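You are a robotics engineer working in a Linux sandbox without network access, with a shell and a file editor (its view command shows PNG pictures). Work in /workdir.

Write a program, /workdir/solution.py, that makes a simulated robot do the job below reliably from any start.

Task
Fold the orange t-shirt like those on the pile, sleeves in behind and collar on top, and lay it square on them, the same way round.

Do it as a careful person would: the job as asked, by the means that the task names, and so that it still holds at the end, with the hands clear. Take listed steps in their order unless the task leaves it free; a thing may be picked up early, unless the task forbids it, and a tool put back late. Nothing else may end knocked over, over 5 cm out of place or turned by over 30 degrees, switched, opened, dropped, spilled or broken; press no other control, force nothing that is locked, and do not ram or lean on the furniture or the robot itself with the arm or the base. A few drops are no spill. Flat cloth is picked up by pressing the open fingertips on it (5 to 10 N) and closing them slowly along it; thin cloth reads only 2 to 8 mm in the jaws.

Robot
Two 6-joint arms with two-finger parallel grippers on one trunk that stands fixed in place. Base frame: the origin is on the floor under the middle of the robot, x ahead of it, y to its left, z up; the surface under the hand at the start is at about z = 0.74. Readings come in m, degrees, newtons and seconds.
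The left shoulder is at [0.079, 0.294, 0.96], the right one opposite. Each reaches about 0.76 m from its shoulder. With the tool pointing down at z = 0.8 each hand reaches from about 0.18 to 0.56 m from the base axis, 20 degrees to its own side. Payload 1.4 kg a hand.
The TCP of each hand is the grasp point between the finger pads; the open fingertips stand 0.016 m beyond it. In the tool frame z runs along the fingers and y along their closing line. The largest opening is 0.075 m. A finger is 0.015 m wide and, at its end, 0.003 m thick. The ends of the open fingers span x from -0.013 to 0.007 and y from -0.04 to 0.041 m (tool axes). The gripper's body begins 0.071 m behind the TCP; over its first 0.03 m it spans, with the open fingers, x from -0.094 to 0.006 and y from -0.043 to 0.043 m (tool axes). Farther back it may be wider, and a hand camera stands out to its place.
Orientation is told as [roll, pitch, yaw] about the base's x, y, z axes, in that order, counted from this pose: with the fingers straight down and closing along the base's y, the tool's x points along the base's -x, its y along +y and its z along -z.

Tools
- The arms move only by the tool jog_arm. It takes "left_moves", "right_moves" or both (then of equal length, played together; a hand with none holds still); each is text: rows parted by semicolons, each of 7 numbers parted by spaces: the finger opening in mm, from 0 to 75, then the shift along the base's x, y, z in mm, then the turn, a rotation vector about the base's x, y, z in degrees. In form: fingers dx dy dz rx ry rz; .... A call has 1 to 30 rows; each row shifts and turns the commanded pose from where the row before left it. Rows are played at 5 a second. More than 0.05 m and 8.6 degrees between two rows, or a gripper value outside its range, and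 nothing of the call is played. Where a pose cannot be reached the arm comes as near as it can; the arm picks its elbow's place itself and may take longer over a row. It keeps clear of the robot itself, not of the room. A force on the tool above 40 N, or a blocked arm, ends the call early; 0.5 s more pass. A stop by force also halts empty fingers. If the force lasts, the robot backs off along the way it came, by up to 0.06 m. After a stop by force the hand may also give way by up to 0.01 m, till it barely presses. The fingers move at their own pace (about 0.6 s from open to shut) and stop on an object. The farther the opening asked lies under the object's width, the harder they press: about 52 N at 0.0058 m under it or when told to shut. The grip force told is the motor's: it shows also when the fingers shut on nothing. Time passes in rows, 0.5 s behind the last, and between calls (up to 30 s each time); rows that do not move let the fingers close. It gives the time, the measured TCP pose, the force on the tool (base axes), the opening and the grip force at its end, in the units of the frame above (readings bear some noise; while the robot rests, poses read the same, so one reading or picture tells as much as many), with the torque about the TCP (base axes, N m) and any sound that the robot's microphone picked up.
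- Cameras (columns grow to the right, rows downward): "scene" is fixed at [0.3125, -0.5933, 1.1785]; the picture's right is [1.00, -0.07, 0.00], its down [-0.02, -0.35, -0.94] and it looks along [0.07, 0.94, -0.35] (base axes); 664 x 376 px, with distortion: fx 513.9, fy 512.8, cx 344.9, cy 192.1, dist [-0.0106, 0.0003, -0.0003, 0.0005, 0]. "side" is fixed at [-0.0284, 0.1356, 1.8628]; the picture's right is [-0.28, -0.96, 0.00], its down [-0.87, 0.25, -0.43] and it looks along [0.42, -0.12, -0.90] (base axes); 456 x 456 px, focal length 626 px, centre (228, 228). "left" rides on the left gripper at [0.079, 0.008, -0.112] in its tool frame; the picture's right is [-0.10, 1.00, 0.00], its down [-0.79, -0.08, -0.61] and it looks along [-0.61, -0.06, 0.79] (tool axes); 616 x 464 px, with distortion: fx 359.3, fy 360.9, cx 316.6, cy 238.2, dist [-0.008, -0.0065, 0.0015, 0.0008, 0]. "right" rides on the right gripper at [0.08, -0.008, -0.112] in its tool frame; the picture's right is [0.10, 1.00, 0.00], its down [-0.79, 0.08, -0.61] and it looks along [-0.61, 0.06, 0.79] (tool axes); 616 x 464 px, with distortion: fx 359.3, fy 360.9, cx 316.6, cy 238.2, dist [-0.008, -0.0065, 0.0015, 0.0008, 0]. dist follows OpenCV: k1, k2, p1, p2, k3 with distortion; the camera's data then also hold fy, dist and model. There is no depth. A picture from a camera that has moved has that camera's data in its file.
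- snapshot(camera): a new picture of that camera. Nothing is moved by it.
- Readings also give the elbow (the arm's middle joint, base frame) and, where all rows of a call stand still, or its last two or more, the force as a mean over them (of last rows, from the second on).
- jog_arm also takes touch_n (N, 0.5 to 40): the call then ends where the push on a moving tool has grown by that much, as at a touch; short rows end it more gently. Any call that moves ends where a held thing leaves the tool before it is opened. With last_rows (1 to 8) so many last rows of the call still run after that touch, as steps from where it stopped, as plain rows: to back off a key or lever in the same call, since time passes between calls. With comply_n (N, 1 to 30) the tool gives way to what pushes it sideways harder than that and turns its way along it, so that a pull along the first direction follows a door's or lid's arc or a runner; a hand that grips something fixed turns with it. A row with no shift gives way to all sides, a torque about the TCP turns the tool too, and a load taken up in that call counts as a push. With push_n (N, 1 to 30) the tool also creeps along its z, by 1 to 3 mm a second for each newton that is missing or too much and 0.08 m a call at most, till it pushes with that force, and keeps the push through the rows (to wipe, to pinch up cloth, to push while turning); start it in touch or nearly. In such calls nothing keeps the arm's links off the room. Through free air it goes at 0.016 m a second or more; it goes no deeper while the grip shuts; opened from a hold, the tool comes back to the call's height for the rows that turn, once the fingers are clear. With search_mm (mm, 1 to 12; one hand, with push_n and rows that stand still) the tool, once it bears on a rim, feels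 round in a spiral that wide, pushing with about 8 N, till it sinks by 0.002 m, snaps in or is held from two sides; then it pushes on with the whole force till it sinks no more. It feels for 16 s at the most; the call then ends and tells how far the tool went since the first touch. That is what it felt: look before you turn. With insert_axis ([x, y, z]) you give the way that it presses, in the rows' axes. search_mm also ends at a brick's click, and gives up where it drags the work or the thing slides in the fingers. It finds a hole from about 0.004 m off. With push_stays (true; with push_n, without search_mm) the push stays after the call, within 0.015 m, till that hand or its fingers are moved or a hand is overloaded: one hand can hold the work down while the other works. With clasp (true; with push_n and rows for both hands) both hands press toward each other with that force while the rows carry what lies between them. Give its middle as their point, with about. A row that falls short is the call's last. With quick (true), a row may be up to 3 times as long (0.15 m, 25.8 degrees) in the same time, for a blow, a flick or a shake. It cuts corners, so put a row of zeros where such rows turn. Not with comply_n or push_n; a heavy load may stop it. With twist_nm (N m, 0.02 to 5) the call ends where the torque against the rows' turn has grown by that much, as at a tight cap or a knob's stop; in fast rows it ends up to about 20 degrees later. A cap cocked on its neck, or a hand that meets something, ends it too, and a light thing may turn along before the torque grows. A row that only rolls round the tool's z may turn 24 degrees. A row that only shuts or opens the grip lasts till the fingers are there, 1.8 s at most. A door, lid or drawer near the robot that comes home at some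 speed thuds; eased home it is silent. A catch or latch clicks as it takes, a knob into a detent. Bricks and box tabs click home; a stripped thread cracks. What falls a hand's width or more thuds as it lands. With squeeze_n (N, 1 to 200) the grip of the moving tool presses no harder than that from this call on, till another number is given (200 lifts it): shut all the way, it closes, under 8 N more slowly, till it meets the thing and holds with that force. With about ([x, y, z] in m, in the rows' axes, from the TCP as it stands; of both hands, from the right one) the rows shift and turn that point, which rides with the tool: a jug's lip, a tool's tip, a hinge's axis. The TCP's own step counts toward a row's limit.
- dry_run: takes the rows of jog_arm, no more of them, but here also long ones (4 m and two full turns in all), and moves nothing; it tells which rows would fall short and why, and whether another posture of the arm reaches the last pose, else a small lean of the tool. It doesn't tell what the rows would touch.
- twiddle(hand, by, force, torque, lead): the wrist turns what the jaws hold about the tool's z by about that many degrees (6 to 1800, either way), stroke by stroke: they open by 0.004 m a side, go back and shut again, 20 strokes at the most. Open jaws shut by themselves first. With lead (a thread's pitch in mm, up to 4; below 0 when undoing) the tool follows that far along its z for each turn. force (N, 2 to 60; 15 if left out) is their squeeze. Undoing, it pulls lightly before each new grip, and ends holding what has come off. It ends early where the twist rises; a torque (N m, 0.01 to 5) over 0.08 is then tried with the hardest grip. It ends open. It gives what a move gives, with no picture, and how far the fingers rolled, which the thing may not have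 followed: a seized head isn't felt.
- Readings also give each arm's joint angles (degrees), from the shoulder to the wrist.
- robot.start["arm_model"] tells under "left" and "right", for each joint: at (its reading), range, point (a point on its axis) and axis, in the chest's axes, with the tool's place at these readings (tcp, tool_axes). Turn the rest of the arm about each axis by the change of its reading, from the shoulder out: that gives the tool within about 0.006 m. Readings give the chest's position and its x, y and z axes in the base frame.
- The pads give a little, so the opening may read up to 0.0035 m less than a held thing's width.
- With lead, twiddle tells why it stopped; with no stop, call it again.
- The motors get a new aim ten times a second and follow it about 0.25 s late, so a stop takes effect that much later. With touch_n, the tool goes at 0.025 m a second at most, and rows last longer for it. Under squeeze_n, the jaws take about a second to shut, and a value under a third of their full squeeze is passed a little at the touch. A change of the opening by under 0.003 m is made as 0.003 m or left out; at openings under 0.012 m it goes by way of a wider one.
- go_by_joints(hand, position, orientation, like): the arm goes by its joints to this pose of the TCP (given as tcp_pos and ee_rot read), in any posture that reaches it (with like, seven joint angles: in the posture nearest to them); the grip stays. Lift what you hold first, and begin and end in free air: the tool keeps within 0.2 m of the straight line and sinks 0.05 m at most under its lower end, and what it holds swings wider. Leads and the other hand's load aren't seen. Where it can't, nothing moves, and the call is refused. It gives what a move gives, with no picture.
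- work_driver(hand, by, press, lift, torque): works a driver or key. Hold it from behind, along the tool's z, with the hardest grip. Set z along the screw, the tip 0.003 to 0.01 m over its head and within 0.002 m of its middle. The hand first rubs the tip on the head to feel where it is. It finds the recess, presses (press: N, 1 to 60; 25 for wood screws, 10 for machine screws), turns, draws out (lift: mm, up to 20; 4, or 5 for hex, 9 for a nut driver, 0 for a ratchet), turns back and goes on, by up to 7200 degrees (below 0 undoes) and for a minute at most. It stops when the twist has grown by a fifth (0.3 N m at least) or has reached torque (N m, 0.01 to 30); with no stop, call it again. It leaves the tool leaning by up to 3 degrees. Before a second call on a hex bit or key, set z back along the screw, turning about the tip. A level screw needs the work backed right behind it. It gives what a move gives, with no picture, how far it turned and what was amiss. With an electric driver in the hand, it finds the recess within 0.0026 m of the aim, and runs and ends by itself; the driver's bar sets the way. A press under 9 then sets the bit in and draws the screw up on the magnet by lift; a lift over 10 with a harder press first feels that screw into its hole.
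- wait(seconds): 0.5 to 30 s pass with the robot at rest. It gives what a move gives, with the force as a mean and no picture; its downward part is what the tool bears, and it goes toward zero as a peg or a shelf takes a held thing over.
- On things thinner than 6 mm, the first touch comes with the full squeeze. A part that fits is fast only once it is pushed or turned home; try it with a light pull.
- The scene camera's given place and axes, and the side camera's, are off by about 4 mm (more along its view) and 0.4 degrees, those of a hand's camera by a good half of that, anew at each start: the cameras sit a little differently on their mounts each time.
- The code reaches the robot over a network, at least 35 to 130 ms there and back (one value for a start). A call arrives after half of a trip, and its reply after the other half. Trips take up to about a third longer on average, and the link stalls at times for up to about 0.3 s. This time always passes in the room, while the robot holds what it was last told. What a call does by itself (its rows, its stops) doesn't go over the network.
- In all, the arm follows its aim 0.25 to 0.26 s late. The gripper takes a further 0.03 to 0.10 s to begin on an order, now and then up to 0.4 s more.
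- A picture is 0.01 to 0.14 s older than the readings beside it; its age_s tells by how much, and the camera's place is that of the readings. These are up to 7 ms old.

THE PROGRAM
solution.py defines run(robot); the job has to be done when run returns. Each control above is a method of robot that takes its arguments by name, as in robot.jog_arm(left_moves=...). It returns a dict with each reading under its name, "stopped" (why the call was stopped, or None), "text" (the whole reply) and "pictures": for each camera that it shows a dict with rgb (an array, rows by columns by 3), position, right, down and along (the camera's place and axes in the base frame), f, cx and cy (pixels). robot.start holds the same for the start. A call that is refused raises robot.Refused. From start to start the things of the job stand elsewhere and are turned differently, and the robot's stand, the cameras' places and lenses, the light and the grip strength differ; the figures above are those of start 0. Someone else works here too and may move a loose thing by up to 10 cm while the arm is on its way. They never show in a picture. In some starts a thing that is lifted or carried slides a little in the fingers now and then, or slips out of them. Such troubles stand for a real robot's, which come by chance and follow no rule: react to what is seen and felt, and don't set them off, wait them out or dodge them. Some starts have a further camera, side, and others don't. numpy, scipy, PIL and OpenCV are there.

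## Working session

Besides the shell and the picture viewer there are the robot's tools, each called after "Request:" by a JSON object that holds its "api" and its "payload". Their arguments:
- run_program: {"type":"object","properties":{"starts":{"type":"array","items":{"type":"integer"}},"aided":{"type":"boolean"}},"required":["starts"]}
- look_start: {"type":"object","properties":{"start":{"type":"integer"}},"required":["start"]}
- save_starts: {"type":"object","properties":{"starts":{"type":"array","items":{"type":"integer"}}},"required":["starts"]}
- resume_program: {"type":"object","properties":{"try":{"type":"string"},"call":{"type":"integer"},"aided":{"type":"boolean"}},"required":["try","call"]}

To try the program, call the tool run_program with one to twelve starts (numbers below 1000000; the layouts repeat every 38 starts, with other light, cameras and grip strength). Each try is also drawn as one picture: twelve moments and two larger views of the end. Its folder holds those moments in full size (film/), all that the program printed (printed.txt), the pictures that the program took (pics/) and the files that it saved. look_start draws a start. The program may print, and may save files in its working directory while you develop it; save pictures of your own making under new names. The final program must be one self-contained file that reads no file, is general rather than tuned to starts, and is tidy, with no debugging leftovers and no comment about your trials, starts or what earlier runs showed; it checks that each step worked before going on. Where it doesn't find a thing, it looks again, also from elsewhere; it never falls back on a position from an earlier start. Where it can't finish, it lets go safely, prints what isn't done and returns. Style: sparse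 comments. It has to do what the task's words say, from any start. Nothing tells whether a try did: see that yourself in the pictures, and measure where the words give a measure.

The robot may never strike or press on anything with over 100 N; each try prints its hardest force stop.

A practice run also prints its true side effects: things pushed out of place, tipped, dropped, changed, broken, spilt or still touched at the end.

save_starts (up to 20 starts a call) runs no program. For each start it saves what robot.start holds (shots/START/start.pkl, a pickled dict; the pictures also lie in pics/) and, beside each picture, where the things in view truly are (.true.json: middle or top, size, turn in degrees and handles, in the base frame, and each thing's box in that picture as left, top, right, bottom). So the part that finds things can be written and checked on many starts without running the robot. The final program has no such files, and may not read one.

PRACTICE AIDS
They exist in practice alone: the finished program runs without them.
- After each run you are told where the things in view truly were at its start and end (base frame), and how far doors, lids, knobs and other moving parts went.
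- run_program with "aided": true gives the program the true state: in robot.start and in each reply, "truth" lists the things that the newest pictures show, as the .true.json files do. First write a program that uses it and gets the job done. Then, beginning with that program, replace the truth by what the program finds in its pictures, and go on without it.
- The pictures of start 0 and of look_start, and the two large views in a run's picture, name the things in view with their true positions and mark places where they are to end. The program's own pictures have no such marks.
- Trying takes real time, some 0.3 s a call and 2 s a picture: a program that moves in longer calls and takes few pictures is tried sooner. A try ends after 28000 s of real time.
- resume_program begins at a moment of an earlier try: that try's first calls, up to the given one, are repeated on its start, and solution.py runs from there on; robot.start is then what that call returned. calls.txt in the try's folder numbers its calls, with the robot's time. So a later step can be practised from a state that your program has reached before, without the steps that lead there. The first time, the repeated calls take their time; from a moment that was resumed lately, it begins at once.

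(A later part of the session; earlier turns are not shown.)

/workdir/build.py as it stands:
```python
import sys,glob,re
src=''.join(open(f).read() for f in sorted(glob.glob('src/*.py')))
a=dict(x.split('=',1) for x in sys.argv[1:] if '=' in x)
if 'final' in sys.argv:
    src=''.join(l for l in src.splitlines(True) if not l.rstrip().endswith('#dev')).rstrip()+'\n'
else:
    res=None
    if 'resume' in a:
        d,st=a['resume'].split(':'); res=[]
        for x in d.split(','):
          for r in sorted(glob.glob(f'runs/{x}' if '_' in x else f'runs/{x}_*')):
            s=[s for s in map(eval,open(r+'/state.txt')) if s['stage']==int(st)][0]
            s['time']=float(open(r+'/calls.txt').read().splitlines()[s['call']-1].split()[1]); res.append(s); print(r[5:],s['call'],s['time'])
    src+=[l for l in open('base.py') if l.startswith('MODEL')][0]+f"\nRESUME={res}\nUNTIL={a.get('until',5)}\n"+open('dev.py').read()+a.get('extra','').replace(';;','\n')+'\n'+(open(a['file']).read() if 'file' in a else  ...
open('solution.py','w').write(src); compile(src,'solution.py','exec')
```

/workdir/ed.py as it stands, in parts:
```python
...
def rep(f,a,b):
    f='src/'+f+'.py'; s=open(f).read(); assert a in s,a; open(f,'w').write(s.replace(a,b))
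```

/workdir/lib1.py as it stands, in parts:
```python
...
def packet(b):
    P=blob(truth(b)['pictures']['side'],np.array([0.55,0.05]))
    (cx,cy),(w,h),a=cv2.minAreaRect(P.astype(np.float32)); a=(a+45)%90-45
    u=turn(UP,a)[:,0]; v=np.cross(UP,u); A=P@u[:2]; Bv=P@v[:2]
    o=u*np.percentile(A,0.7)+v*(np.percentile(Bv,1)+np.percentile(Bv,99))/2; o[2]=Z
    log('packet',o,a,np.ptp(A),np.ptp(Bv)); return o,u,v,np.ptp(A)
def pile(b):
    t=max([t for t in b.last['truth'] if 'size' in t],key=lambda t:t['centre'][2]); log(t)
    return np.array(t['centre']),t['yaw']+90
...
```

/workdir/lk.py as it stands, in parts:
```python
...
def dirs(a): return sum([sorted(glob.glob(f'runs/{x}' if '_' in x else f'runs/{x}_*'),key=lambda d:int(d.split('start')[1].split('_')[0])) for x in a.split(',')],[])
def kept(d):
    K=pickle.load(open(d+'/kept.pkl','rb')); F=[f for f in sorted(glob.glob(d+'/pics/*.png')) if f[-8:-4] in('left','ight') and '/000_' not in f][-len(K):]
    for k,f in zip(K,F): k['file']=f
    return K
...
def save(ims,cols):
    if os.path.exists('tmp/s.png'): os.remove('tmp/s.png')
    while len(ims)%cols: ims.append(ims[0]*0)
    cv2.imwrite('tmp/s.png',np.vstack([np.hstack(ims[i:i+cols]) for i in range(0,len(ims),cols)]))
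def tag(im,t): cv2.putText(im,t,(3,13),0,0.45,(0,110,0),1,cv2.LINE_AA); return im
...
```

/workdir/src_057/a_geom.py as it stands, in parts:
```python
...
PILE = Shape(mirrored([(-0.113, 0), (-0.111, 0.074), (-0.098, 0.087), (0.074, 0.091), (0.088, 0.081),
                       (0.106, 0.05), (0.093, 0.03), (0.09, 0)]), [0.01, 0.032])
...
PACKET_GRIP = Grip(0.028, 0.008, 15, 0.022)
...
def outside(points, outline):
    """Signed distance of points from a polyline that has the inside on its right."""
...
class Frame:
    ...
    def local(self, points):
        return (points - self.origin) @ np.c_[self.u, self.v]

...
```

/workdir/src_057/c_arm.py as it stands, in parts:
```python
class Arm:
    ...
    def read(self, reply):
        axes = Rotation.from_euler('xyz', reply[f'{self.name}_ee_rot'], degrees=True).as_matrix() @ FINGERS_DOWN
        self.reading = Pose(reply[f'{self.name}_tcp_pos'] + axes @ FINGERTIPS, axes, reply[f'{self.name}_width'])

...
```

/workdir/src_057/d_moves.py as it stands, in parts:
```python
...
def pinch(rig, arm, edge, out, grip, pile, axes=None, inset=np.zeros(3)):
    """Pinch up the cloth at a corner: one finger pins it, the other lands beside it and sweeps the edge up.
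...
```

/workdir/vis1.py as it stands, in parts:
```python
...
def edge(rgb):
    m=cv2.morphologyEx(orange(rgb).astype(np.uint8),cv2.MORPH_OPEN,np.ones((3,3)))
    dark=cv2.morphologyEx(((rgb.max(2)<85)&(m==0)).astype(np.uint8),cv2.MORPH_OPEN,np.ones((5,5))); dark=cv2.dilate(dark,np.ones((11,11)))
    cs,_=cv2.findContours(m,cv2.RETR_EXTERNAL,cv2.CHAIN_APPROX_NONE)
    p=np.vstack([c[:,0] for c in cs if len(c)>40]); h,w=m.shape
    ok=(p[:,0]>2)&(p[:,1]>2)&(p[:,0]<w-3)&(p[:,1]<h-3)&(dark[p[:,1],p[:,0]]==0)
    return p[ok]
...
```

```bash
cd /workdir && cat w3.py; cat sq.py | head -60; grep -n "def draw_back" -A32 src/d_moves.py; grep -n "def square" -A25 src/e_job.py
```

```text
# packet pose on the pile at every look after the tow
from lk import *
import re
np.set_printoptions(precision=0,suppress=True,linewidth=220)
def pose(s,f):
    C=f.local(np.array(s['corners']))*1000; C=np.array([C[(C@k).argmax()] for k in ([-1,-1],[-1,1],[1,1],[1,-1])])
    near=np.degrees(np.arctan2(C[0,0]-C[1,0],C[1,1]-C[0,1])); side=np.degrees(np.arctan2(*(C[2]+C[3]-C[0]-C[1])[::-1]))
    L=lambda k:f.local(np.array(s[k]))*1000
    return dict(c=L('centre'),C=C,near=near,side=side,neck=L('neck'),hem=L('own_corners')[:2].mean(0),top=(s['top_z']-0.782)*1000)
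def show(p): return f"c {p['c']} yaw {p['near']:3.0f} {p['side']:3.0f} C {p['C'].ravel()} neck {p['neck']} hem {p['hem']} top {p['top']:.0f}"
if __name__=='__main__':
  R=[]
  for d in dirs(sys.argv[1]):
    A=open(d+'/log.txt').read().splitlines(); K=pickle.load(open(d+'/kept.pkl','rb'))
    e=[l for l in A if l.startswith('# END')]
    if not e: print(d,'no end'); continue
    s,p=eval(e[0][6:].replace('} {','},{')); f=Frame(np.array(p['centre']),p['yaw']+90)
    ns=[int(l.split()[0]) for l in A if ' put_down ' in l]; name=d[5:].replace('_start',':').ljust(9)
    if not any(' put_down tow' in l for l in A): ns=[0]+ns
    for n in ns:
        t=[t for k in K if k['n']>n for t in k['truth'] or [] if 'own_corners' in t][0]; print(name,show(pose(t,f))); name=' '*9
        nx=[m for m in ns if m>n]+[9999]; cur=0
        for l in A:
            if l[0].isdigit(): cur=int(l.split()[0])
            elif n<=cur<nx[0] and l.startswith(('# pull','# MISS','# SLIP','# STOP','# print')) and len(sys.argv)>2: print(' '*12,l[2:150])
    q=pose(s,f); R.append(np.r_[q['c'],q['near'],q['side'],q['C'].ravel(),q['neck'],q['hem'],q['top']])
  print('mean',np.mean(R,0)); print('sd  ',np.std(R,0))
from lk import *
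import re
for d in dirs(sys.argv[1]):
    L=open(d+'/log.txt').read().splitlines(); print('==',d[14:],'q',[l.split()[5] for l in L if l.startswith('# shirt')],[l[8:] for l in L if l.startswith('# spots')][:1],[l[8:] for l in L if l.startswith('# strip')])
    if len(sys.argv)>2:
      i=[i for i,l in enumerate(L) if l.startswith('# STAGE 4')]
      for l in L[i[0]:] if i else []:
        if l.startswith('# edges 1'): a=l.split(' TRUE')[0][10:]
        elif l.startswith('# edges -1'): print('  L',a,'R',l[11:].replace('NR NL FL FR','').replace('TRUE',''))
        elif l.startswith('# shove'): print('  ',l)
170:def draw_back(rig, arm, packet, goal, pile):
171-    """Pull a packet on the pile by the point of its fold that both shifts and turns it to its goal.
172-
173-    False if there is no room for a finger before the fold, or the fold wasn't got hold of.
174-    """
175-    shift, spin = packet.local(goal.origin), 0.6 * wrapped(goal.yaw - packet.yaw)
176-    lever, gyration = HALF_LENGTH - PACKET_GRIP.depth, 0.085
177-    aside = (lever * shift[1] + gyration ** 2 * np.radians(spin)) / max(-shift[0], 0.008)
178-    edge = packet.at(-HALF_LENGTH, np.clip(aside, -0.065, 0.065), PILE_TOP)
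179-    note('pull', shift, spin, aside, pile.local(edge))  #dev
180-    if outside(pile.local(edge[None]), PILE.outline)[0] > -0.012:
181-        return False
182-    held = pinch(rig, arm, edge, -packet.u, PACKET_GRIP, pile)
183-    if held is None:
184-        return False
185-    pull = flat(Frame(goal.origin, packet.yaw + spin).at(*packet.local(held)) - held)
186-    start, axes = raised(arm.tip, PILE_TOP + 0.016), turn(UP, spin) @ across(arm, edge, -packet.u)
187-    end = start + pull - 0.01 * goal.u
188-    rig.play({arm: [arm.pose(tip, pointed(axes, goal.u, 20), 0) for tip in (start, end)]}, 0.005)
189-    rig.settle({arm: end}, 0.003)
190-    put_down(rig, arm, axes, -goal.u)
191-    return True
192-
193-
283:    def square(self):
284-        goal = Frame(self.near_pile.at(-0.004, 0), self.near_pile.yaw)
285-        packet = self.top_shirt()
286-        for limits in ((0.009, 3.5), (0.015, 7), (0.02, 9)):
287-            if np.less(packet.gap(goal), limits).all():
288-                return
289-            if not draw_back(self.rig, self.rig.right, packet, goal, self.near_pile):
290-                break
291-            packet = self.top_shirt()
292-        if not np.less(packet.gap(goal), (0.025, 10)).all():
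293-            raise Trouble('the shirt does not lie square on the pile')
294-        if abs(self.packet_width - PILE_WIDTH) > 0.025:
295-            raise Trouble('the folded shirt is not as wide as those on the pile')
296-
297-
298-def run(robot):
299-    rig = Rig(robot)
300-    job = Job(rig)
301-    steps = [(job.prepare, 'bringing the shirt within reach'), (job.fold_sides, 'folding the sleeves in'),
302-             (job.fold_half, 'folding the shirt in half'), (job.stack, 'laying it on the pile'),
303-             (job.square, 'squaring it with the pile')]
304-    steps = staged(job, steps)  #dev
305-    try:
306-        while steps:
307-            steps[0][0]()
308-            steps.pop(0)
```

```bash
cd /workdir && for d in runs/055_* runs/056_* runs/058_*; do python3 - $d <<'E'
import sys
d=sys.argv[1]
try: L=open(d+'/log.txt').read().splitlines()
except: sys.exit()
i=[i for i,l in enumerate(L) if l.startswith('# STAGE 4')]
out=[]
tow=[l.split()[-1] for l in L if ' tow stack ' in l][:1]
for l in L[i[0]:] if i else []:
    if l.startswith('# pull'): out.append('|'+l[7:22])
    elif l[0].isdigit() and (' pinch draw_back' in l or 'draw_back square' in l): out.append('%.1f'%(float(l.split()[-1])*1000))
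print(d[5:].replace('_start',':'),tow,' '.join(out))
E
done
```

```text
055:4560 ['0.0043'] |[-0.037 -0.001] 4.3 4.3 4.3
055:4562 ['0.0022'] |[-0.025 -0.011] 6.5 6.5 6.5
055:4565 ['0.0042'] |[-0.025 0.016]  6.5 6.5 6.5
055:4567 ['0.0041'] |[-0.032 0.017]  7.0 7.0 6.7
055:4569 ['0.0017'] |[-0.057 0.014]  0.0 37.1 0.0 40.1 0.0 43.9 |[-0.032 0.015]  0.0 37.1 0.0 40.1 0.0 44.5 |[-0.052 0.013]  0.0 37.1 0.0 40.1 0.0 44.2
055:4573 ['0.0037'] |[-0.036 -0.014] 4.1 4.1 4.1
055:4575 ['0.0048'] |[-0.027 0.004]  7.6 7.6 7.2
055:4581 ['0.0035'] |[-0.031 -0.004] 4.6 4.6 4.4
055:4587 ['0.0047'] |[-0.019 0.009]  4.2 4.2 4.2
055:4590 ['0.0039'] |[-0.032 0.011]  4.2 4.2 4.2
055:4595 ['0.0044'] |[-0.027 0.000]  3.9 3.9 3.9
055:4597 ['0.0044'] |[-0.028 -0.004] 4.4 4.4 4.3 |[0.000 -0.006] 
056:4560 ['0.0031'] |[-0.028 -0.000] 6.6 3.9 3.9
056:4562 ['0.0029'] |[-0.031 -0.002] 4.7 4.7 4.7
056:4565 ['0.0015'] |[-0.039 0.007]  4.2 4.2 4.2
056:4567 ['0.0037'] |[-0.032 0.010]  6.7 6.7 6.3
056:4569 ['0.002'] |[-0.025 0.003]  3.1 3.1 3.1
056:4573 ['0.0037'] |[-0.030 -0.004] 6.5 6.5 6.5
056:4575 ['0.0048'] |[-0.025 -0.008] 4.4 4.4 4.4
056:4581 ['0.0042'] |[-0.026 -0.002] 4.0 4.0 3.7
056:4587 ['0.0046'] |[-0.026 0.007]  6.8 6.8 6.8
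056:4590 ['0.0039'] |[-0.026 0.008]  4.7 4.4 4.2
056:4595 ['0.0039'] |[-0.022 0.005]  3.9 3.9 3.9
056:4597 ['0.0037'] |[-0.033 0.002]  4.9 4.3 4.2
058:7606 ['0.0038'] |[-0.015 -0.008] 7.7 7.3 7.3
058:7608 ['0.0038'] |[-0.034 0.003]  4.6 4.6 4.6
058:7619 ['0.0021'] |[-0.041 -0.006] 4.7 4.7 4.2
058:7620 ['0.0047'] |[-0.018 0.006]  5.5 3.2 3.1
058:7622 ['0.0038'] |[-0.038 0.000]  5.5 5.2 4.9
058:7623 ['0.0043'] |[-0.029 0.005]  4.3 4.3 3.9
058:7624 ['0.0038'] |[-0.025 0.005]  6.6 6.6 6.6
058:7625 ['0.0031'] |[-0.034 -0.002] 4.7 4.7 4.4
058:7626 ['0.0036'] |[-0.020 -0.004] 6.8 6.8 6.8
058:7628 ['0.0039'] |[-0.033 0.013]  6.8 6.8 6.5
058:7629 ['0.0036'] |[-0.030 0.001]  4.6 4.6 3.3
058:7631 ['0.0036'] |[-0.023 -0.011] 5.4 5.2 5.1
```

```bash
cd /workdir && cat > probe_w.py <<'E'
def run(robot):
    s = robot.start
    print({k: s[k] for k in ('time_s', 'right_tcp_pos', 'right_ee_rot', 'right_width', 'right_contact_force', 'right_gripper_force')})
E
cp probe_w.py solution.py; python3 w3.py 058 2 | tail -45
```

```text
             pull [-0.018 0.006] 2.700 0.043 [-0.087 0.044]
          c [-7.  1.] yaw  -4  -3 C [-106.  -80.  -95.   91.  106.   79.   92.  -90.] neck [103.  -4.] hem [91.  1.] top 41
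             print 0.272 [-0.004 0.001] -1.500 0.200
058:7622  c [28. -3.] yaw  -4  -3 C [-72. -86. -58.  92. 127.  85. 122. -97.] neck [132.  -6.] hem [127. -19.] top 35
             print 0.352 [0.034 -0.005] -8.000 0.195
             pull [-0.038 0.000] 4.800 0.016 [-0.067 0.025]
          c [-3. -0.] yaw   1  -2 C [-96. -90. -98.  86. 116.  75. 103. -94.] neck [98.  3.] hem [100. -10.] top 35
             print 0.221 [-0.003 0.003] 1.500 0.190
058:7623  c [ 27. -10.] yaw  -5  -2 C [-80. -88. -65.  85. 130.  77. 126. -97.] neck [130. -15.] hem [110. -25.] top 34
             print 0.313 [0.024 -0.008] -5.500 0.189
             pull [-0.029 0.005] 3.300 0.028 [-0.076 0.030]
          c [-2. -1.] yaw   1   1 C [-100.  -88. -103.   81.   88.   97.   93. -101.] neck [105.   6.] hem [85. -8.] top 34
             print 0.244 [-0.005 -0.001] -0.500 0.190
058:7624  c [17. -7.] yaw  -9  -7 C [ -86.  -88.  -58.  100.  130.   77.  115. -112.] neck [125. -27.] hem [113.  -8.] top 36
             print 0.305 [0.020 -0.009] -7.500 0.198
             pull [-0.025 0.005] 4.500 0.039 [-0.078 0.044]
          c [-6. -1.] yaw  -1   1 C [-96. -95. -94.  95.  95.  98. 101. -92.] neck [104.  -4.] hem [90. 11.] top 34
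             print 0.257 [-0.004 -0.001] 1.500 0.198
058:7625  c [29.  1.] yaw   2   3 C [-62. -90. -70.  91. 130.  93. 142. -75.] neck [131.  -3.] hem [107.  -6.] top 33
             print 0.364 [0.030 0.001] -0.500 0.191
             pull [-0.034 -0.002] 0.300 -0.002 [-0.074 -0.000]
          c [-3. -2.] yaw   2   2 C [ -95.  -89. -101.   86.   99.   88.  106.  -78.] neck [104.  -8.] hem [ 78. -10.] top 37
             print 0.304 [-0.001 0.000] 0.000 0.188
058:7626  c [13. -1.] yaw   2   0 C [-77. -82. -83.  84. 124.  90. 121. -85.] neck [117.   9.] hem [117.  -0.] top 32
             print 0.353 [0.016 0.005] 2.500 0.181
             pull [-0.020 -0.004] -1.500 -0.026 [-0.087 -0.025]
          c [-8. -7.] yaw  -0  -1 C [-104.  -89. -103.   78.  106.   80.   99.  -97.] neck [95. -4.] hem [ 97. -10.] top 32
             print 0.319 [-0.007 -0.002] 0.500 0.179
058:7628  c [ 23. -13.] yaw  -8  -5 C [ -81.  -93.  -57.   87.  127.   79.  115. -117.] neck [130. -26.] hem [114. -28.] top 40
             print 0.347 [0.027 -0.018] -7.500 0.204
             pull [-0.033 0.013] 4.500 0.048 [-0.070 0.044]
          c [-4.  2.] yaw   0   3 C [-93. -92. -95.  92.  84. 107. 102. -90.] neck [105.   6.] hem [91. -1.] top 35
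             print 0.323 [-0.003 -0.002] 2.500 0.201
058:7629  c [22. -5.] yaw  -4  -4 C [-81. -82. -68.  85. 135.  71. 123. -99.] neck [129. -19.] hem [120. -11.] top 38
             print 0.373 [0.026 -0.004] -6.500 0.199
             pull [-0.030 0.001] 3.900 0.019 [-0.076 0.026]
          c [-3.  4.] yaw   0   1 C [ -98.  -81. -100.   84.  106.   92.  104.  -83.] neck [107.  -2.] hem [98.  5.] top 37
             print 0.286 [0.000 0.004] -1.000 0.193
058:7631  c [18.  8.] yaw  -3  -2 C [-83. -76. -72.  98. 130.  90. 121. -82.] neck [122.  -3.] hem [117.   3.] top 37
             print 0.349 [0.019 0.010] -2.500 0.206
             pull [-0.023 -0.011] 1.500 -0.028 [-0.086 -0.013]
          c [-2. -0.] yaw  -3  -1 C [-103.  -82.  -93.   88.  115.   85.  106.  -88.] neck [105. -10.] hem [99. -4.] top 38
             print 0.318 [-0.001 0.001] -2.500 0.202
mean [  -4.   -1.   -1.   -0. -100.  -85.  -98.   86.  103.   88.  101.  -90.  102.   -3.   94.   -2.   36.]
sd   [ 4.  3.  3.  2.  5.  6.  6.  5. 11.  9.  6.  7.  4.  7.  8.  8.  3.]
```

Request:
{"api": "resume_program", "payload": {"try": "057_start7608", "call": 140, "aided": true}}

```text
start 7608: the program ran to its end; ended at 234 s after 0 calls; force stops 0; side effects: crew tee is still touched; picture: runs/059_start7608/film.png
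truly, at the start (base frame, m): orange t-shirt middle [0.487, 0.027, 0.742], its own corners (two of the hem, then the upper outer ends) [[0.33, -0.211, 0.742], [0.211, 0.1, 0.742], [0.503, 0.303, 0.743], [0.684, -0.167, 0.743]], the middle of its top edge [0.676, 0.1, 0.742], 100% lying open; folded orange t-shirt middle [0.48, -0.455, 0.771], turned -118.0 degrees; folded orange t-shirt middle [0.489, -0.451, 0.75], turned -121.0 degrees
truly, at the end (base frame, m): orange t-shirt middle [0.507, -0.455, 0.793], its own corners (two of the hem, then the upper outer ends) [[0.6, -0.495, 0.782], [0.575, -0.51, 0.791], [0.548, -0.452, 0.788], [0.504, -0.499, 0.796]], the middle of its top edge [0.583, -0.521, 0.788], 25% lying open; folded orange t-shirt middle [0.48, -0.457, 0.771], turned -118.0 degrees; folded orange t-shirt middle [0.49, -0.453, 0.75], turned -120.0 degrees
{'time_s': 233.7, 'right_tcp_pos': [0.4598, -0.416, 0.7981], 'right_ee_rot': [-17.9, -2.3, 55.0], 'right_width': 0.0038, 'right_contact_force': [-4.2, 6.2, 14.2], 'right_gripper_force': 13.2}
```

Request:
{"api": "resume_program", "payload": {"try": "057_start7608", "call": 142, "aided": true}}

```text
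start 7608: the program ran to its end; ended at 238 s after 0 calls; force stops 0; side effects: crew tee is still touched; picture: runs/060_start7608/film.png
truly, at the start (base frame, m): orange t-shirt middle [0.487, 0.027, 0.742], its own corners (two of the hem, then the upper outer ends) [[0.33, -0.211, 0.742], [0.211, 0.1, 0.742], [0.503, 0.303, 0.743], [0.684, -0.167, 0.743]], the middle of its top edge [0.676, 0.1, 0.742], 100% lying open; folded orange t-shirt middle [0.48, -0.455, 0.771], turned -118.0 degrees; folded orange t-shirt middle [0.489, -0.451, 0.75], turned -121.0 degrees
truly, at the end (base frame, m): orange t-shirt middle [0.493, -0.45, 0.794], its own corners (two of the hem, then the upper outer ends) [[0.6, -0.487, 0.787], [0.574, -0.505, 0.791], [0.541, -0.446, 0.788], [0.498, -0.495, 0.797]], the middle of its top edge [0.577, -0.506, 0.795], 27% lying open; folded orange t-shirt middle [0.48, -0.457, 0.771], turned -118.0 degrees; folded orange t-shirt middle [0.49, -0.453, 0.75], turned -120.0 degrees
{'time_s': 237.7, 'right_tcp_pos': [0.4222, -0.3993, 0.8063], 'right_ee_rot': [-19.3, -1.8, 57.9], 'right_width': 0.0038, 'right_contact_force': [4.0, -1.6, -1.7], 'right_gripper_force': 13.3}
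```

Request:
{"api": "resume_program", "payload": {"try": "057_start7608", "call": 145, "aided": true}}

```text
start 7608: the program ran to its end; ended at 244 s after 0 calls; force stops 0; side effects: none; picture: runs/061_start7608/film.png
truly, at the start (base frame, m): orange t-shirt middle [0.487, 0.027, 0.742], its own corners (two of the hem, then the upper outer ends) [[0.33, -0.211, 0.742], [0.211, 0.1, 0.742], [0.503, 0.303, 0.743], [0.684, -0.167, 0.743]], the middle of its top edge [0.676, 0.1, 0.742], 100% lying open; folded orange t-shirt middle [0.48, -0.455, 0.771], turned -118.0 degrees; folded orange t-shirt middle [0.489, -0.451, 0.75], turned -121.0 degrees
truly, at the end (base frame, m): orange t-shirt middle [0.494, -0.45, 0.793], its own corners (two of the hem, then the upper outer ends) [[0.6, -0.487, 0.786], [0.574, -0.505, 0.791], [0.542, -0.447, 0.788], [0.498, -0.495, 0.797]], the middle of its top edge [0.577, -0.506, 0.795], 27% lying open; folded orange t-shirt middle [0.48, -0.457, 0.771], turned -118.0 degrees; folded orange t-shirt middle [0.49, -0.453, 0.75], turned -120.0 degrees
{'time_s': 243.5, 'right_tcp_pos': [0.3944, -0.4137, 0.9647], 'right_ee_rot': [-0.6, -1.1, -30.1], 'right_width': 0.0749, 'right_contact_force': [-4.4, 3.1, -2.5], 'right_gripper_force': 0.1}
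```

View /workdir/runs/060_start7608/film.png

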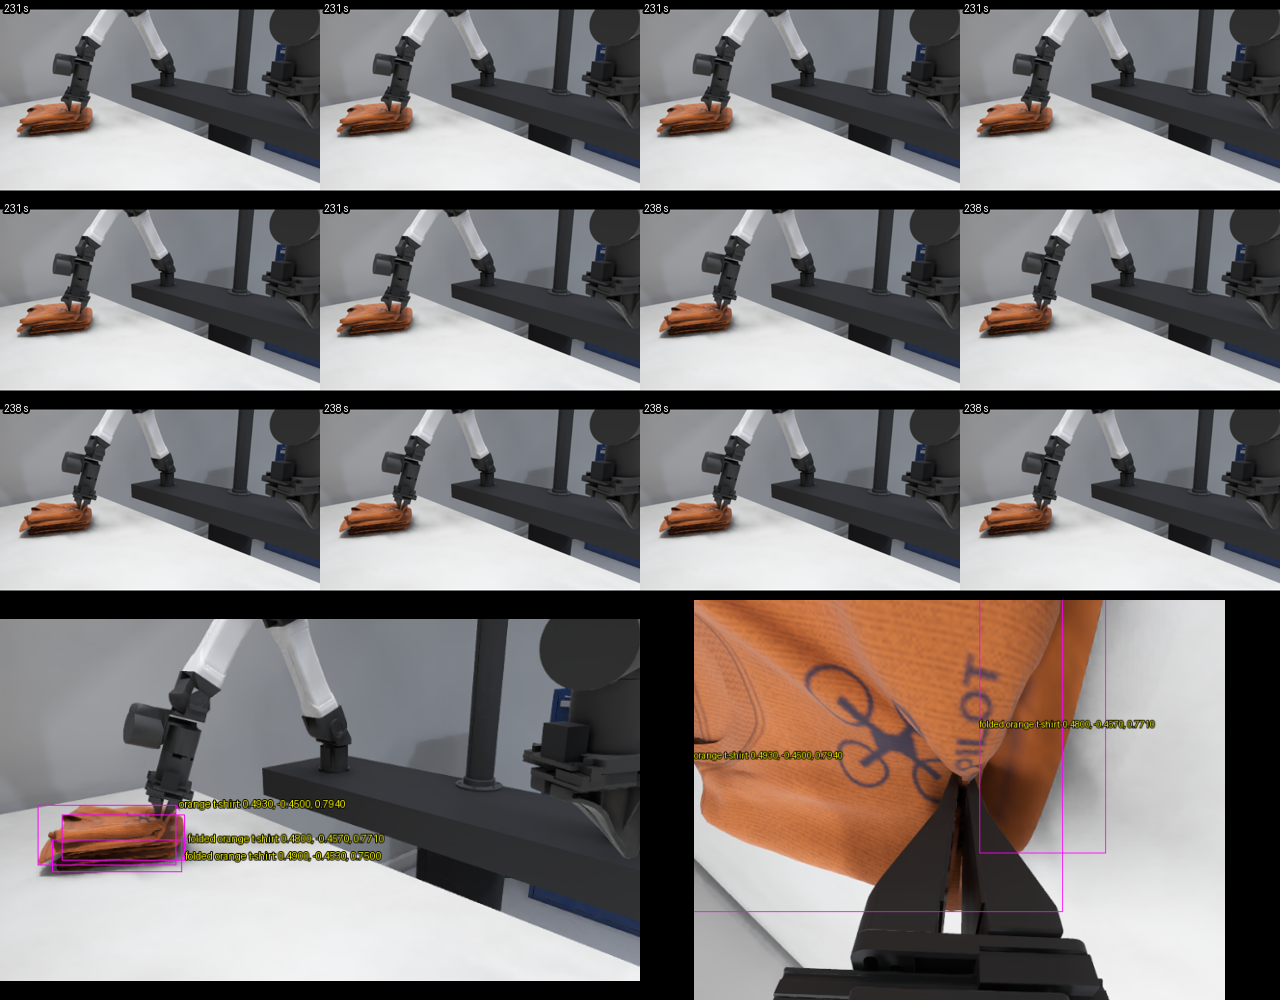

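Request:
{"api": "resume_program", "payload": {"try": "057_start7608", "call": 139, "aided": true}}

```text
start 7608: the program ran to its end; ended at 231 s after 0 calls; force stops 0; side effects: crew tee is still touched; picture: runs/062_start7608/film.png
truly, at the start (base frame, m): orange t-shirt middle [0.487, 0.027, 0.742], its own corners (two of the hem, then the upper outer ends) [[0.33, -0.211, 0.742], [0.211, 0.1, 0.742], [0.503, 0.303, 0.743], [0.684, -0.167, 0.743]], the middle of its top edge [0.676, 0.1, 0.742], 100% lying open; folded orange t-shirt middle [0.48, -0.455, 0.771], turned -118.0 degrees; folded orange t-shirt middle [0.489, -0.451, 0.75], turned -121.0 degrees
truly, at the end (base frame, m): orange t-shirt middle [0.503, -0.467, 0.792], its own corners (two of the hem, then the upper outer ends) [[0.601, -0.498, 0.776], [0.581, -0.516, 0.788], [0.545, -0.46, 0.788], [0.506, -0.512, 0.796]], the middle of its top edge [0.587, -0.525, 0.785], 28% lying open; folded orange t-shirt middle [0.478, -0.454, 0.771], turned -118.0 degrees; folded orange t-shirt middle [0.489, -0.451, 0.75], turned -121.0 degrees
{'time_s': 231.2, 'right_tcp_pos': [0.4362, -0.4174, 0.8018], 'right_ee_rot': [-16.9, -0.8, 53.8], 'right_width': 0.0369, 'right_contact_force': [-2.7, 1.6, 11.9], 'right_gripper_force': 0.7}
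```

View /workdir/runs/062_start7608/film.png

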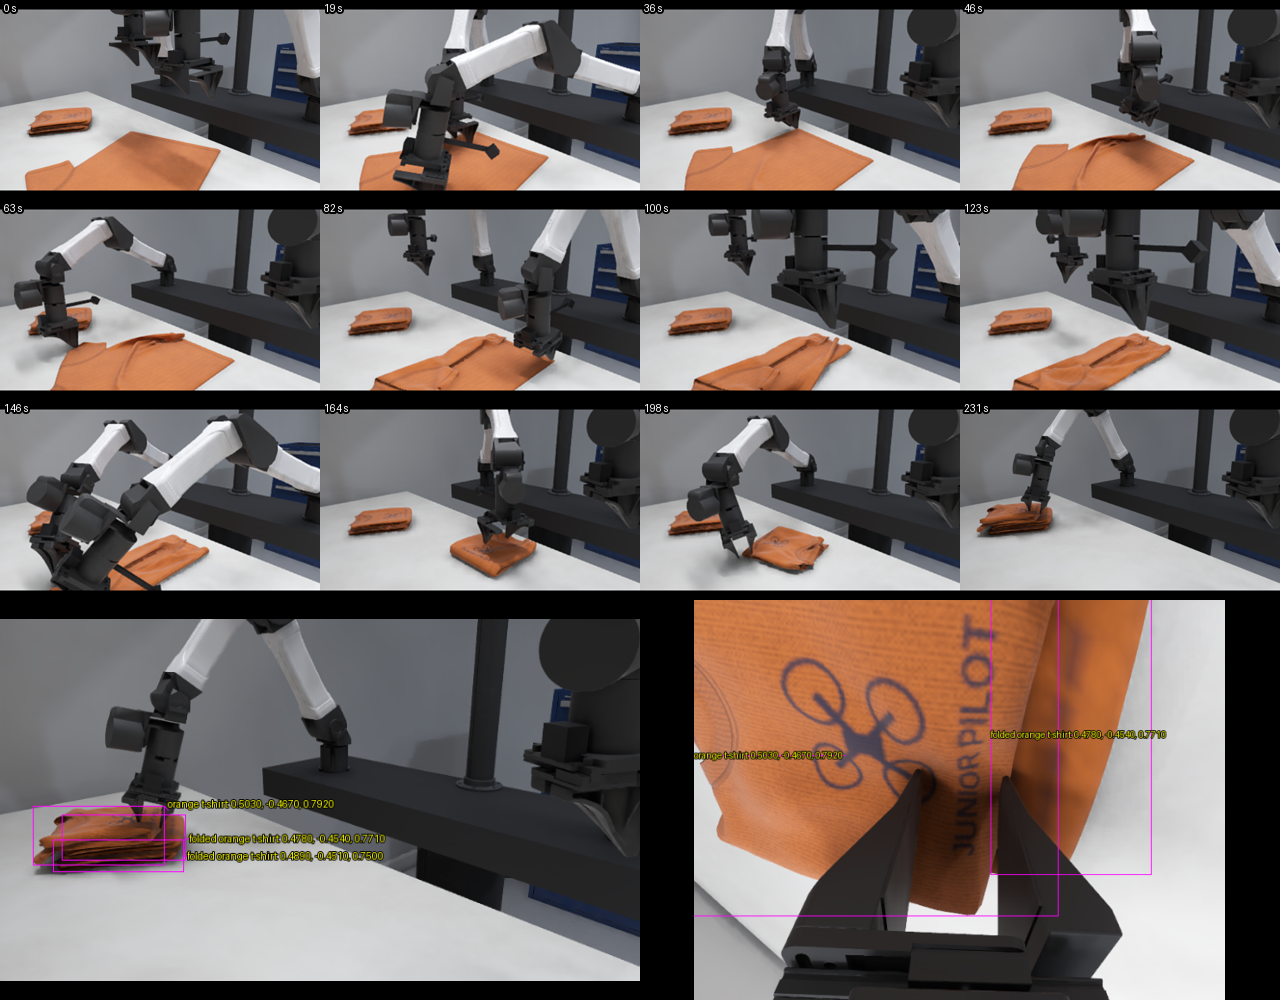

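```bash
cd /workdir && grep -n "def pinch" -A52 src/d_moves.py; grep -n "def top_shirt" -A14 src/e_job.py; cat ed.py; cat lk.py | head -40
```

```text
7:def pinch(rig, arm, edge, out, grip, pile, axes=None, inset=np.zeros(3)):
8-    """Pinch up the cloth at a corner: one finger pins it, the other lands beside it and sweeps the edge up.
9-
10-    Gives the point held, or None if the corner isn't there or can't be got hold of.
11-    An edge on the pile has no outline to look for, and gets one try only, since a miss pushes the pile.
12-    """
13-    axes = across(arm, edge, out) if axes is None else axes
14-    sought = unit(out - unit(inset)) if inset.any() else out
15-    level = edge[2] - TABLE
16-    tries = [(0, 0, 0.001)] if level > 0.01 else [(0, 0, 0.0017), (-3, 0.003, 0.0013), (3, 0.006, 0.001)]
17-    for tilt, deeper, firm in tries:
18-        span = grip.depth + deeper + grip.gap
19-        to_middle = inset + out * (grip.gap - span / 2)
20-        sink, spare = arm.sink(edge + to_middle), 0.006 * toward(arm.bearing(edge))
21-
22-        def hover():
23-            low = arm.pose(edge + to_middle + spare - sink * UP, pointed(axes, -out, grip.tilt + tilt), 0, out)
24-            tip, leaned, _ = arm.pose(raised(low.tip, level + 0.05), low.axes, 0, out)
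25-            return Pose(tip - spare, leaned, span / np.linalg.norm(flat(leaned[:, 1])))
26-
27-        rig.travel({arm: hover()}, level + 0.05)
28-        if level < 0.01:
29-            seen = rig.look(arm).corner(edge, sought, grip.thickness, pile)
30-            note('corner', arm.name, edge, seen)  #dev
31-            if seen is None:
32-                return None
33-            edge = seen
34-        middle, leaned, opening = hover()
35-        rise = abs(leaned[2, 1]) * opening / 2
36-        rig.go({arm: Pose(raised(middle, level + grip.thickness + 0.007 + rise), leaned, opening)}, 0.02)
37-        rig.settle({arm: middle})
38-        # Leaning fingers would jam if they were sent straight down.
39-        pressed = raised(arm.aim.tip - 0.5 * sink * leaned[:, 2], level - sink)
40-        rig.go({arm: Pose(pressed + UP * rise, leaned, opening)}, 0.005)
41-        peek(rig, arm)  #dev
42-        closing = np.r_[np.arange(opening - 0.004, 0.011, -0.004) / opening, 0, 0, 0, 0]
43-        rig.play({arm: [Pose(pressed - out * span / 2 * (1 - share) + UP * rise * share, leaned, opening * share)
44-                        for share in closing]})
45-        if arm.holds(firm):
46-            held = raised(middle - out * span / 2, level)
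47-            rig.play({arm: [Pose(held, leaned, 0)]})
48-            return held
49-        note('MISS')  #dev
50-        rig.play({arm: [arm.aim._replace(opening=opening), Pose(raised(pressed, level + 0.02), leaned, opening)]})
51-    return None
52-
53-
54-def let_go(rig, *arms):
55-    rig.play({arm: [arm.aim._replace(opening=0.024)] * 3 for arm in arms})
56-    rig.go({arm: arm.pose(arm.aim.tip + UP * 0.06, arm.aim.axes, 0.024) for arm in arms}, 0.02)
57-
58-
59-def ease_off(rig, *arms):
271:    def top_shirt(self):
272-        """The frame of the shirt that lies on the pile, carried over to the pile as seen from close by."""
273-        for aside in (0, 0.05, -0.05):
274-            view = self.rig.overlook(self.pile.at(-0.095, aside), self.pile.yaw, 0.21)
275-            fold, clearness = view.fold_edge(self.pile)
276-            left, right = view.sides(fold)
277-            middle = self.pile.local(fold.at(HALF_LENGTH, (left - right) / 2))
278-            note('print', clearness, middle, fold.yaw - self.pile.yaw, left + right)  #dev
279-            if clearness > 0.05 and abs(left + right - PILE_WIDTH) < 0.06:
280-                return Frame(self.near_pile.at(*middle), self.near_pile.yaw + fold.yaw - self.pile.yaw)
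281-        raise Trouble('the shirt was not found on the pile')
282-
283-    def square(self):
284-        goal = Frame(self.near_pile.at(-0.004, 0), self.near_pile.yaw)
285-        packet = self.top_shirt()
def sub(f,a,b,new):
    f='src/'+f+'.py'; s=open(f).read(); i=s.index(a); j=s.index(b,i) if b else len(s); open(f,'w').write(s[:i]+new+s[j:])
def rep(f,a,b):
    f='src/'+f+'.py'; s=open(f).read(); assert a in s,a; open(f,'w').write(s.replace(a,b))
# rectified mosaics of kept hand views:  python3 lk.py RUN cols "selector" "x=,y=,res=,h="
import sys,glob,pickle,json,os
exec(open('src/a_geom.py').read()); exec(open('src/b_vis.py').read())
exec(open('src/c_arm.py').read())
class A(Arm):
    def __init__(s,k): s.name=k['name']; s.side=1 if s.name=='left' else -1; s.base=np.array([0.06,0.3*s.side,0.74]); s.skew=k['skew']; s.doubt=1; s.reading=Pose(k.get('rtip',k['tip']),k['axes'],0)
def dirs(a): return sum([sorted(glob.glob(f'runs/{x}' if '_' in x else f'runs/{x}_*'),key=lambda d:int(d.split('start')[1].split('_')[0])) for x in a.split(',')],[])
def kept(d):
    K=pickle.load(open(d+'/kept.pkl','rb')); F=[f for f in sorted(glob.glob(d+'/pics/*.png')) if f[-8:-4] in('left','ight') and '/000_' not in f][-len(K):]
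    for k,f in zip(K,F): k['file']=f
    return K
def view(k):
    p=json.load(open(k['file'][:-4]+'.json')); p['rgb']=cv2.imread(k['file'])[...,::-1].copy(); v=View(p,A(k)); v.k=k; return v
def surveys(K): return [(a,b) for a,b in zip(K,K[1:]) if a['name']=='right' and b['name']=='left' and b['n']==a['n']+1 and a['tip'][2]>0.9]
def mosaic(vs,x=(0.72,0.16),y=(0.32,-0.32),res=0.002,h=0.004):
    X,Y=np.meshgrid(np.arange(*x,-res),np.arange(*y,-res),indexing='ij'); P=np.stack([X,Y,X*0+TABLE+h],-1); mid=np.mean([v.reading.tip[1] for v in vs])
    w=np.array([np.abs(v.sample(v.label,P))*(2+v.arm.side*np.sign(Y-mid))+0.01*v.sample(v.rgb,P).max(2)/255 for v in vs]).argmax(0)
    return np.take_along_axis(np.array([v.sample(v.rgb,P) for v in vs]),w[None,...,None],0)[0][...,::-1].copy()
def save(ims,cols):
    if os.path.exists('tmp/s.png'): os.remove('tmp/s.png')
    while len(ims)%cols: ims.append(ims[0]*0)
    cv2.imwrite('tmp/s.png',np.vstack([np.hstack(ims[i:i+cols]) for i in range(0,len(ims),cols)]))
def tag(im,t): cv2.putText(im,t,(3,13),0,0.45,(0,110,0),1,cv2.LINE_AA); return im
if __name__=='__main__':
    a=sys.argv[1:]; kw=eval('dict('+(a[3] if len(a)>3 else '')+')'); ims=[]
    for d in dirs(a[0]):
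        S=surveys(kept(d))
        for p in eval('S'+a[2]): ims.append(tag(mosaic([view(k) for k in p],**kw),f"{d[14:]} #{p[0]['n']}"))
    save(ims,int(a[1]))
```

```bash
cd /workdir && cat > y1.py <<'E'
from lk import *
ims=[]
for d in dirs(sys.argv[1]):
    L=open(d+'/log.txt').read().splitlines(); K=kept(d)
    i=[i for i,l in enumerate(L) if l.startswith('# STAGE 4')]
    if not i: continue
    n4=int(L[i[0]].split()[4])
    ks=[k for k in K if k['n']>n4 and k['tip'][2]<0.81]
    for k in ks[:1]:
        im=cv2.imread(k['file'])[110:290,200:440]
        ims.append(tag(im.copy(),d[5:].replace('_start',':')))
save(ims,8)
E
python3 y1.py 055,056,058
```

```text
(no output)
```

View /workdir/tmp/s.png

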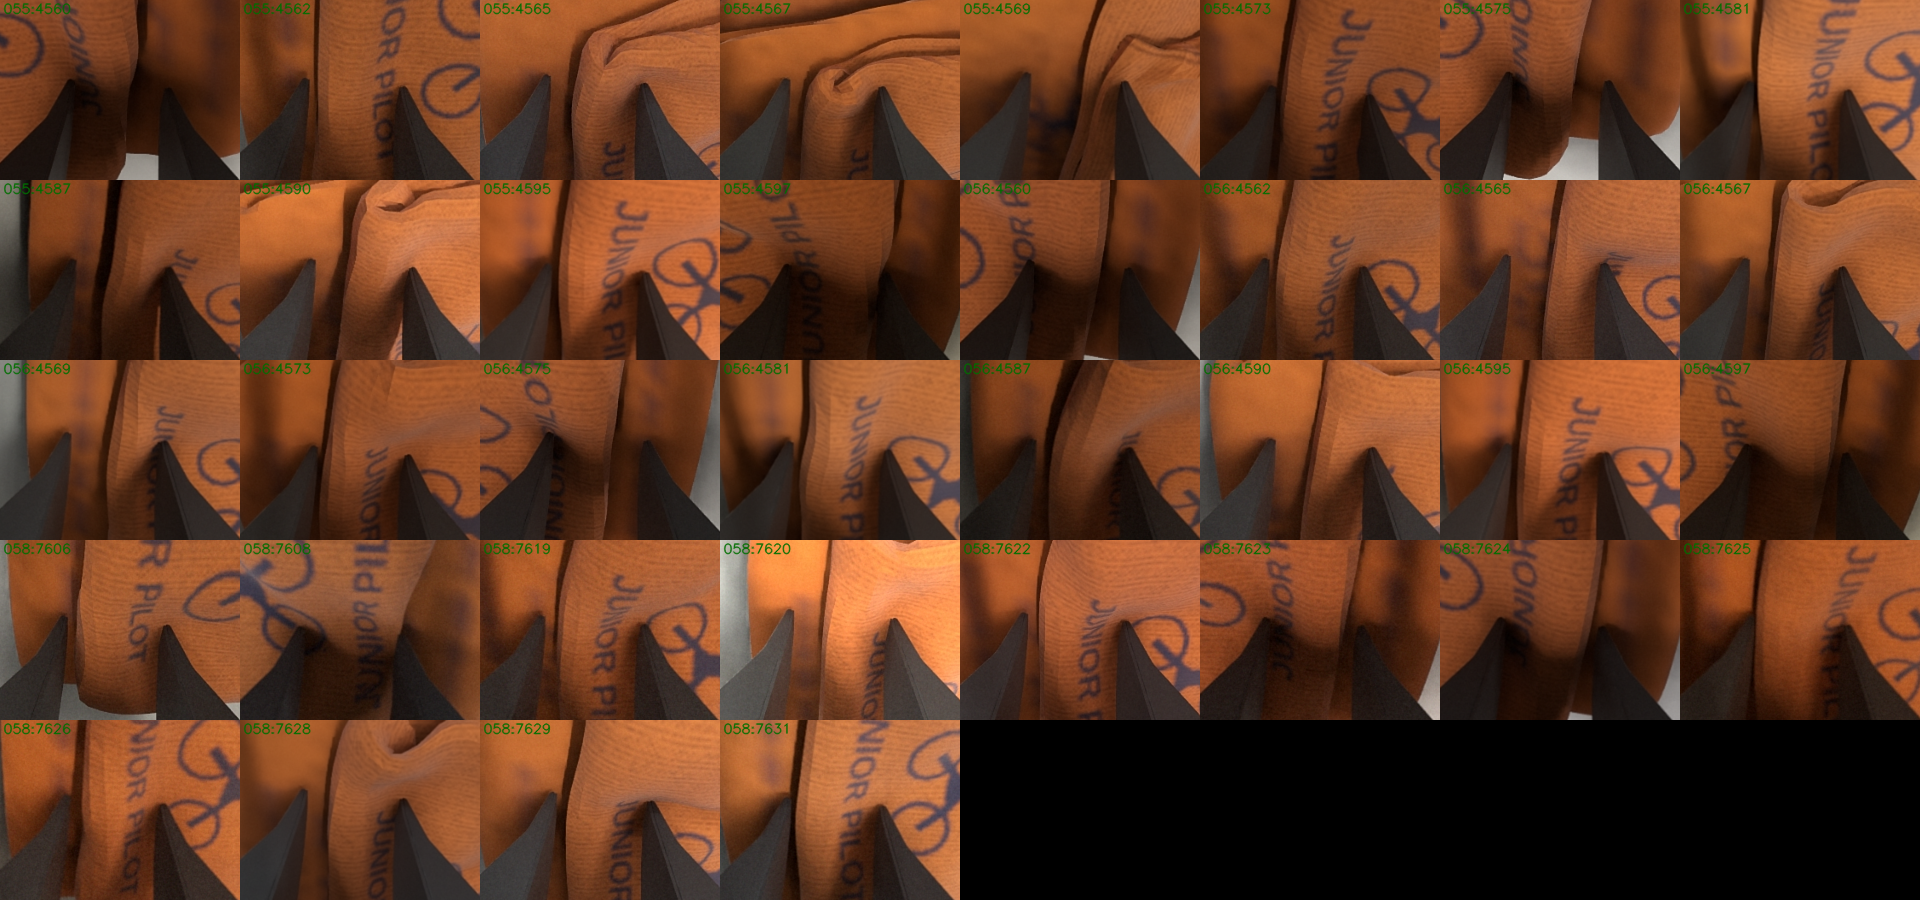

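```bash
cd /workdir && cat > y2.py <<'E'
from lk import *
ims=[]
for d in dirs(sys.argv[1]):
    L=open(d+'/log.txt').read().splitlines(); K=kept(d)
    t=[l for l in L if ' tow stack ' in l]
    if not t: continue
    n=int(t[0].split()[0])
    ks=[k for k in K if k['n']<n]
    k=ks[-1]
    im=cv2.imread(k['file'])[110:290,200:440]
    ims.append(tag(im.copy(),d[5:].replace('_start',':')+' w%.1f'%(float(t[0].split()[-1])*1000)))
save(ims,8)
E
python3 y2.py 055,056,058
```

```text
(no output)
```

View /workdir/tmp/s.png

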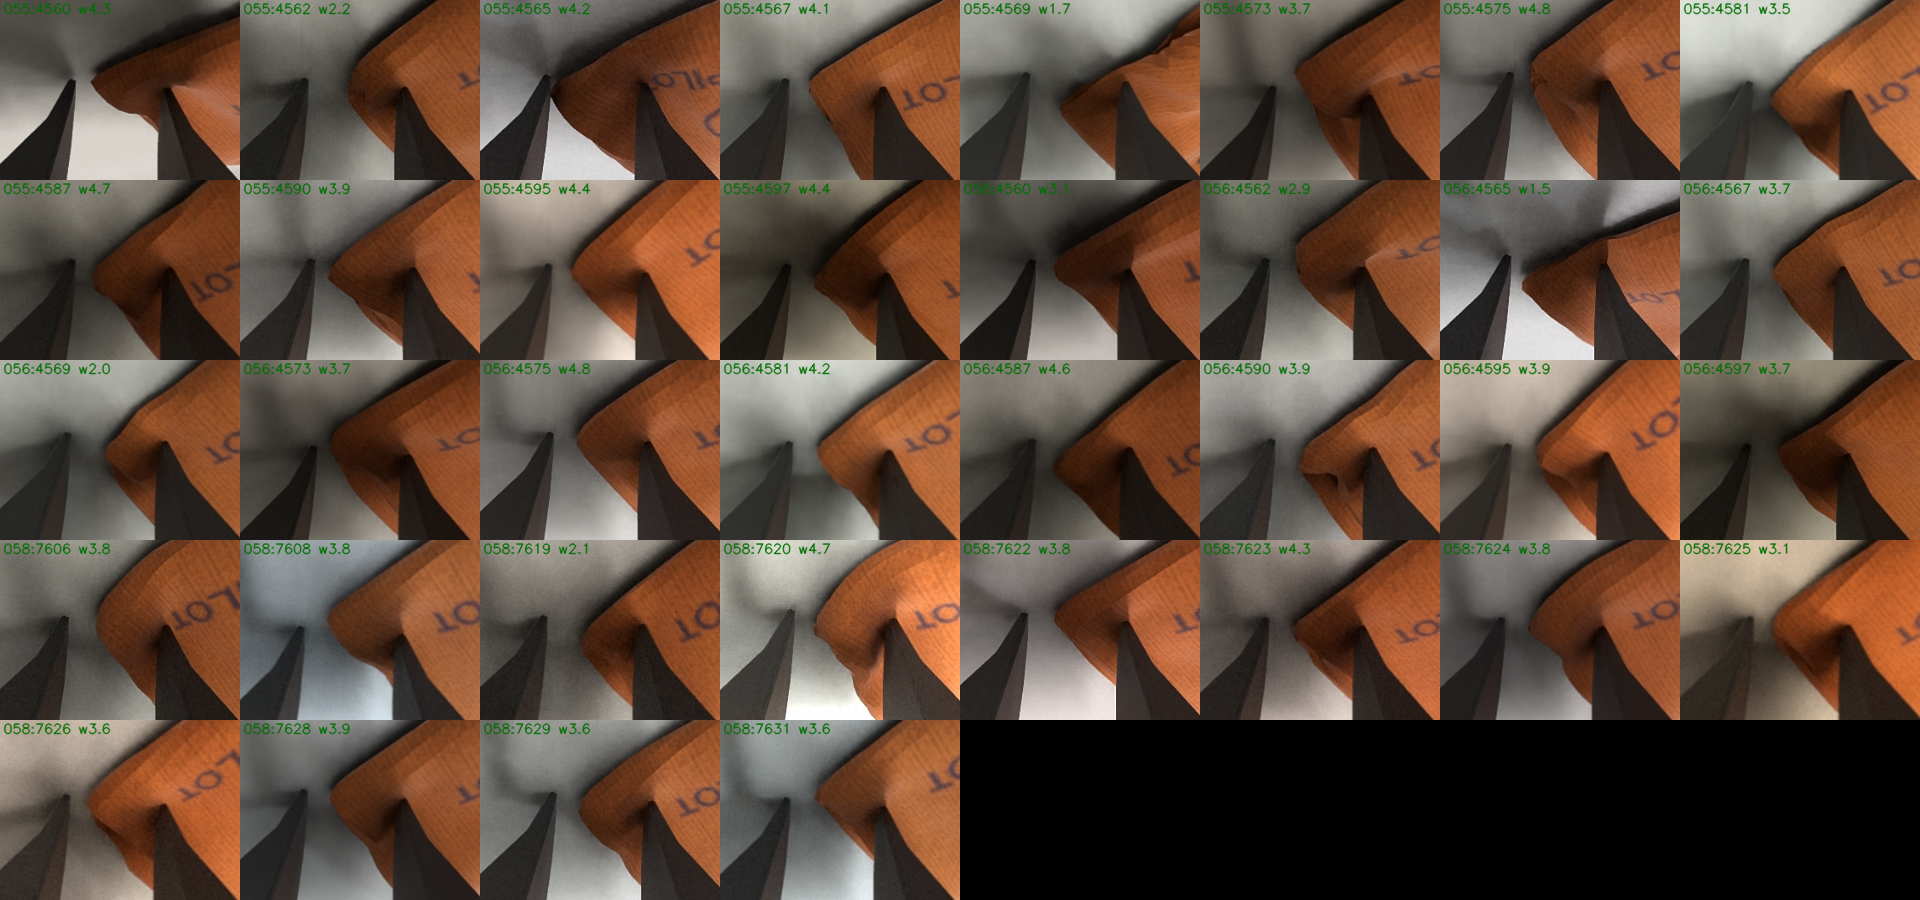

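```bash
cd /workdir && python3 - <<'E'
from ed import *
rep('d_moves',"""    if outside(pile.local(edge[None]), PILE.outline)[0] > -0.012:
        return False
    held = pinch(rig, arm, edge, -packet.u, PACKET_GRIP, pile)
""","""    room = -outside(pile.local(edge[None]), PILE.outline)[0]
    if room < 0.012:
        return False
    # A finger that grazed the fold would take the upper layers only.
    held = pinch(rig, arm, edge, -packet.u, PACKET_GRIP._replace(gap=np.clip(room - 0.008, 0.008, 0.014)), pile)
""")
E
python3 build.py resume=058_start7608:4
```

```text
058_start7608 139 219.5
```

Request:
{"api": "resume_program", "payload": {"try": "057_start7608", "call": 134, "aided": true}}

```text
start 7608: the program ran to its end; ended at 263 s after 25 calls; force stops 0; side effects: none; picture: runs/063_start7608/film.png
truly, at the start (base frame, m): orange t-shirt middle [0.487, 0.027, 0.742], its own corners (two of the hem, then the upper outer ends) [[0.33, -0.211, 0.742], [0.211, 0.1, 0.742], [0.503, 0.303, 0.743], [0.684, -0.167, 0.743]], the middle of its top edge [0.676, 0.1, 0.742], 100% lying open; folded orange t-shirt middle [0.48, -0.455, 0.771], turned -118.0 degrees; folded orange t-shirt middle [0.489, -0.451, 0.75], turned -121.0 degrees
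truly, at the end (base frame, m): orange t-shirt middle [0.475, -0.442, 0.793], its own corners (two of the hem, then the upper outer ends) [[0.581, -0.467, 0.791], [0.559, -0.485, 0.791], [0.517, -0.432, 0.788], [0.481, -0.486, 0.797]], the middle of its top edge [0.563, -0.488, 0.794], 28% lying open; folded orange t-shirt middle [0.479, -0.456, 0.771], turned -119.0 degrees; folded orange t-shirt middle [0.49, -0.452, 0.75], turned -121.0 degrees
```

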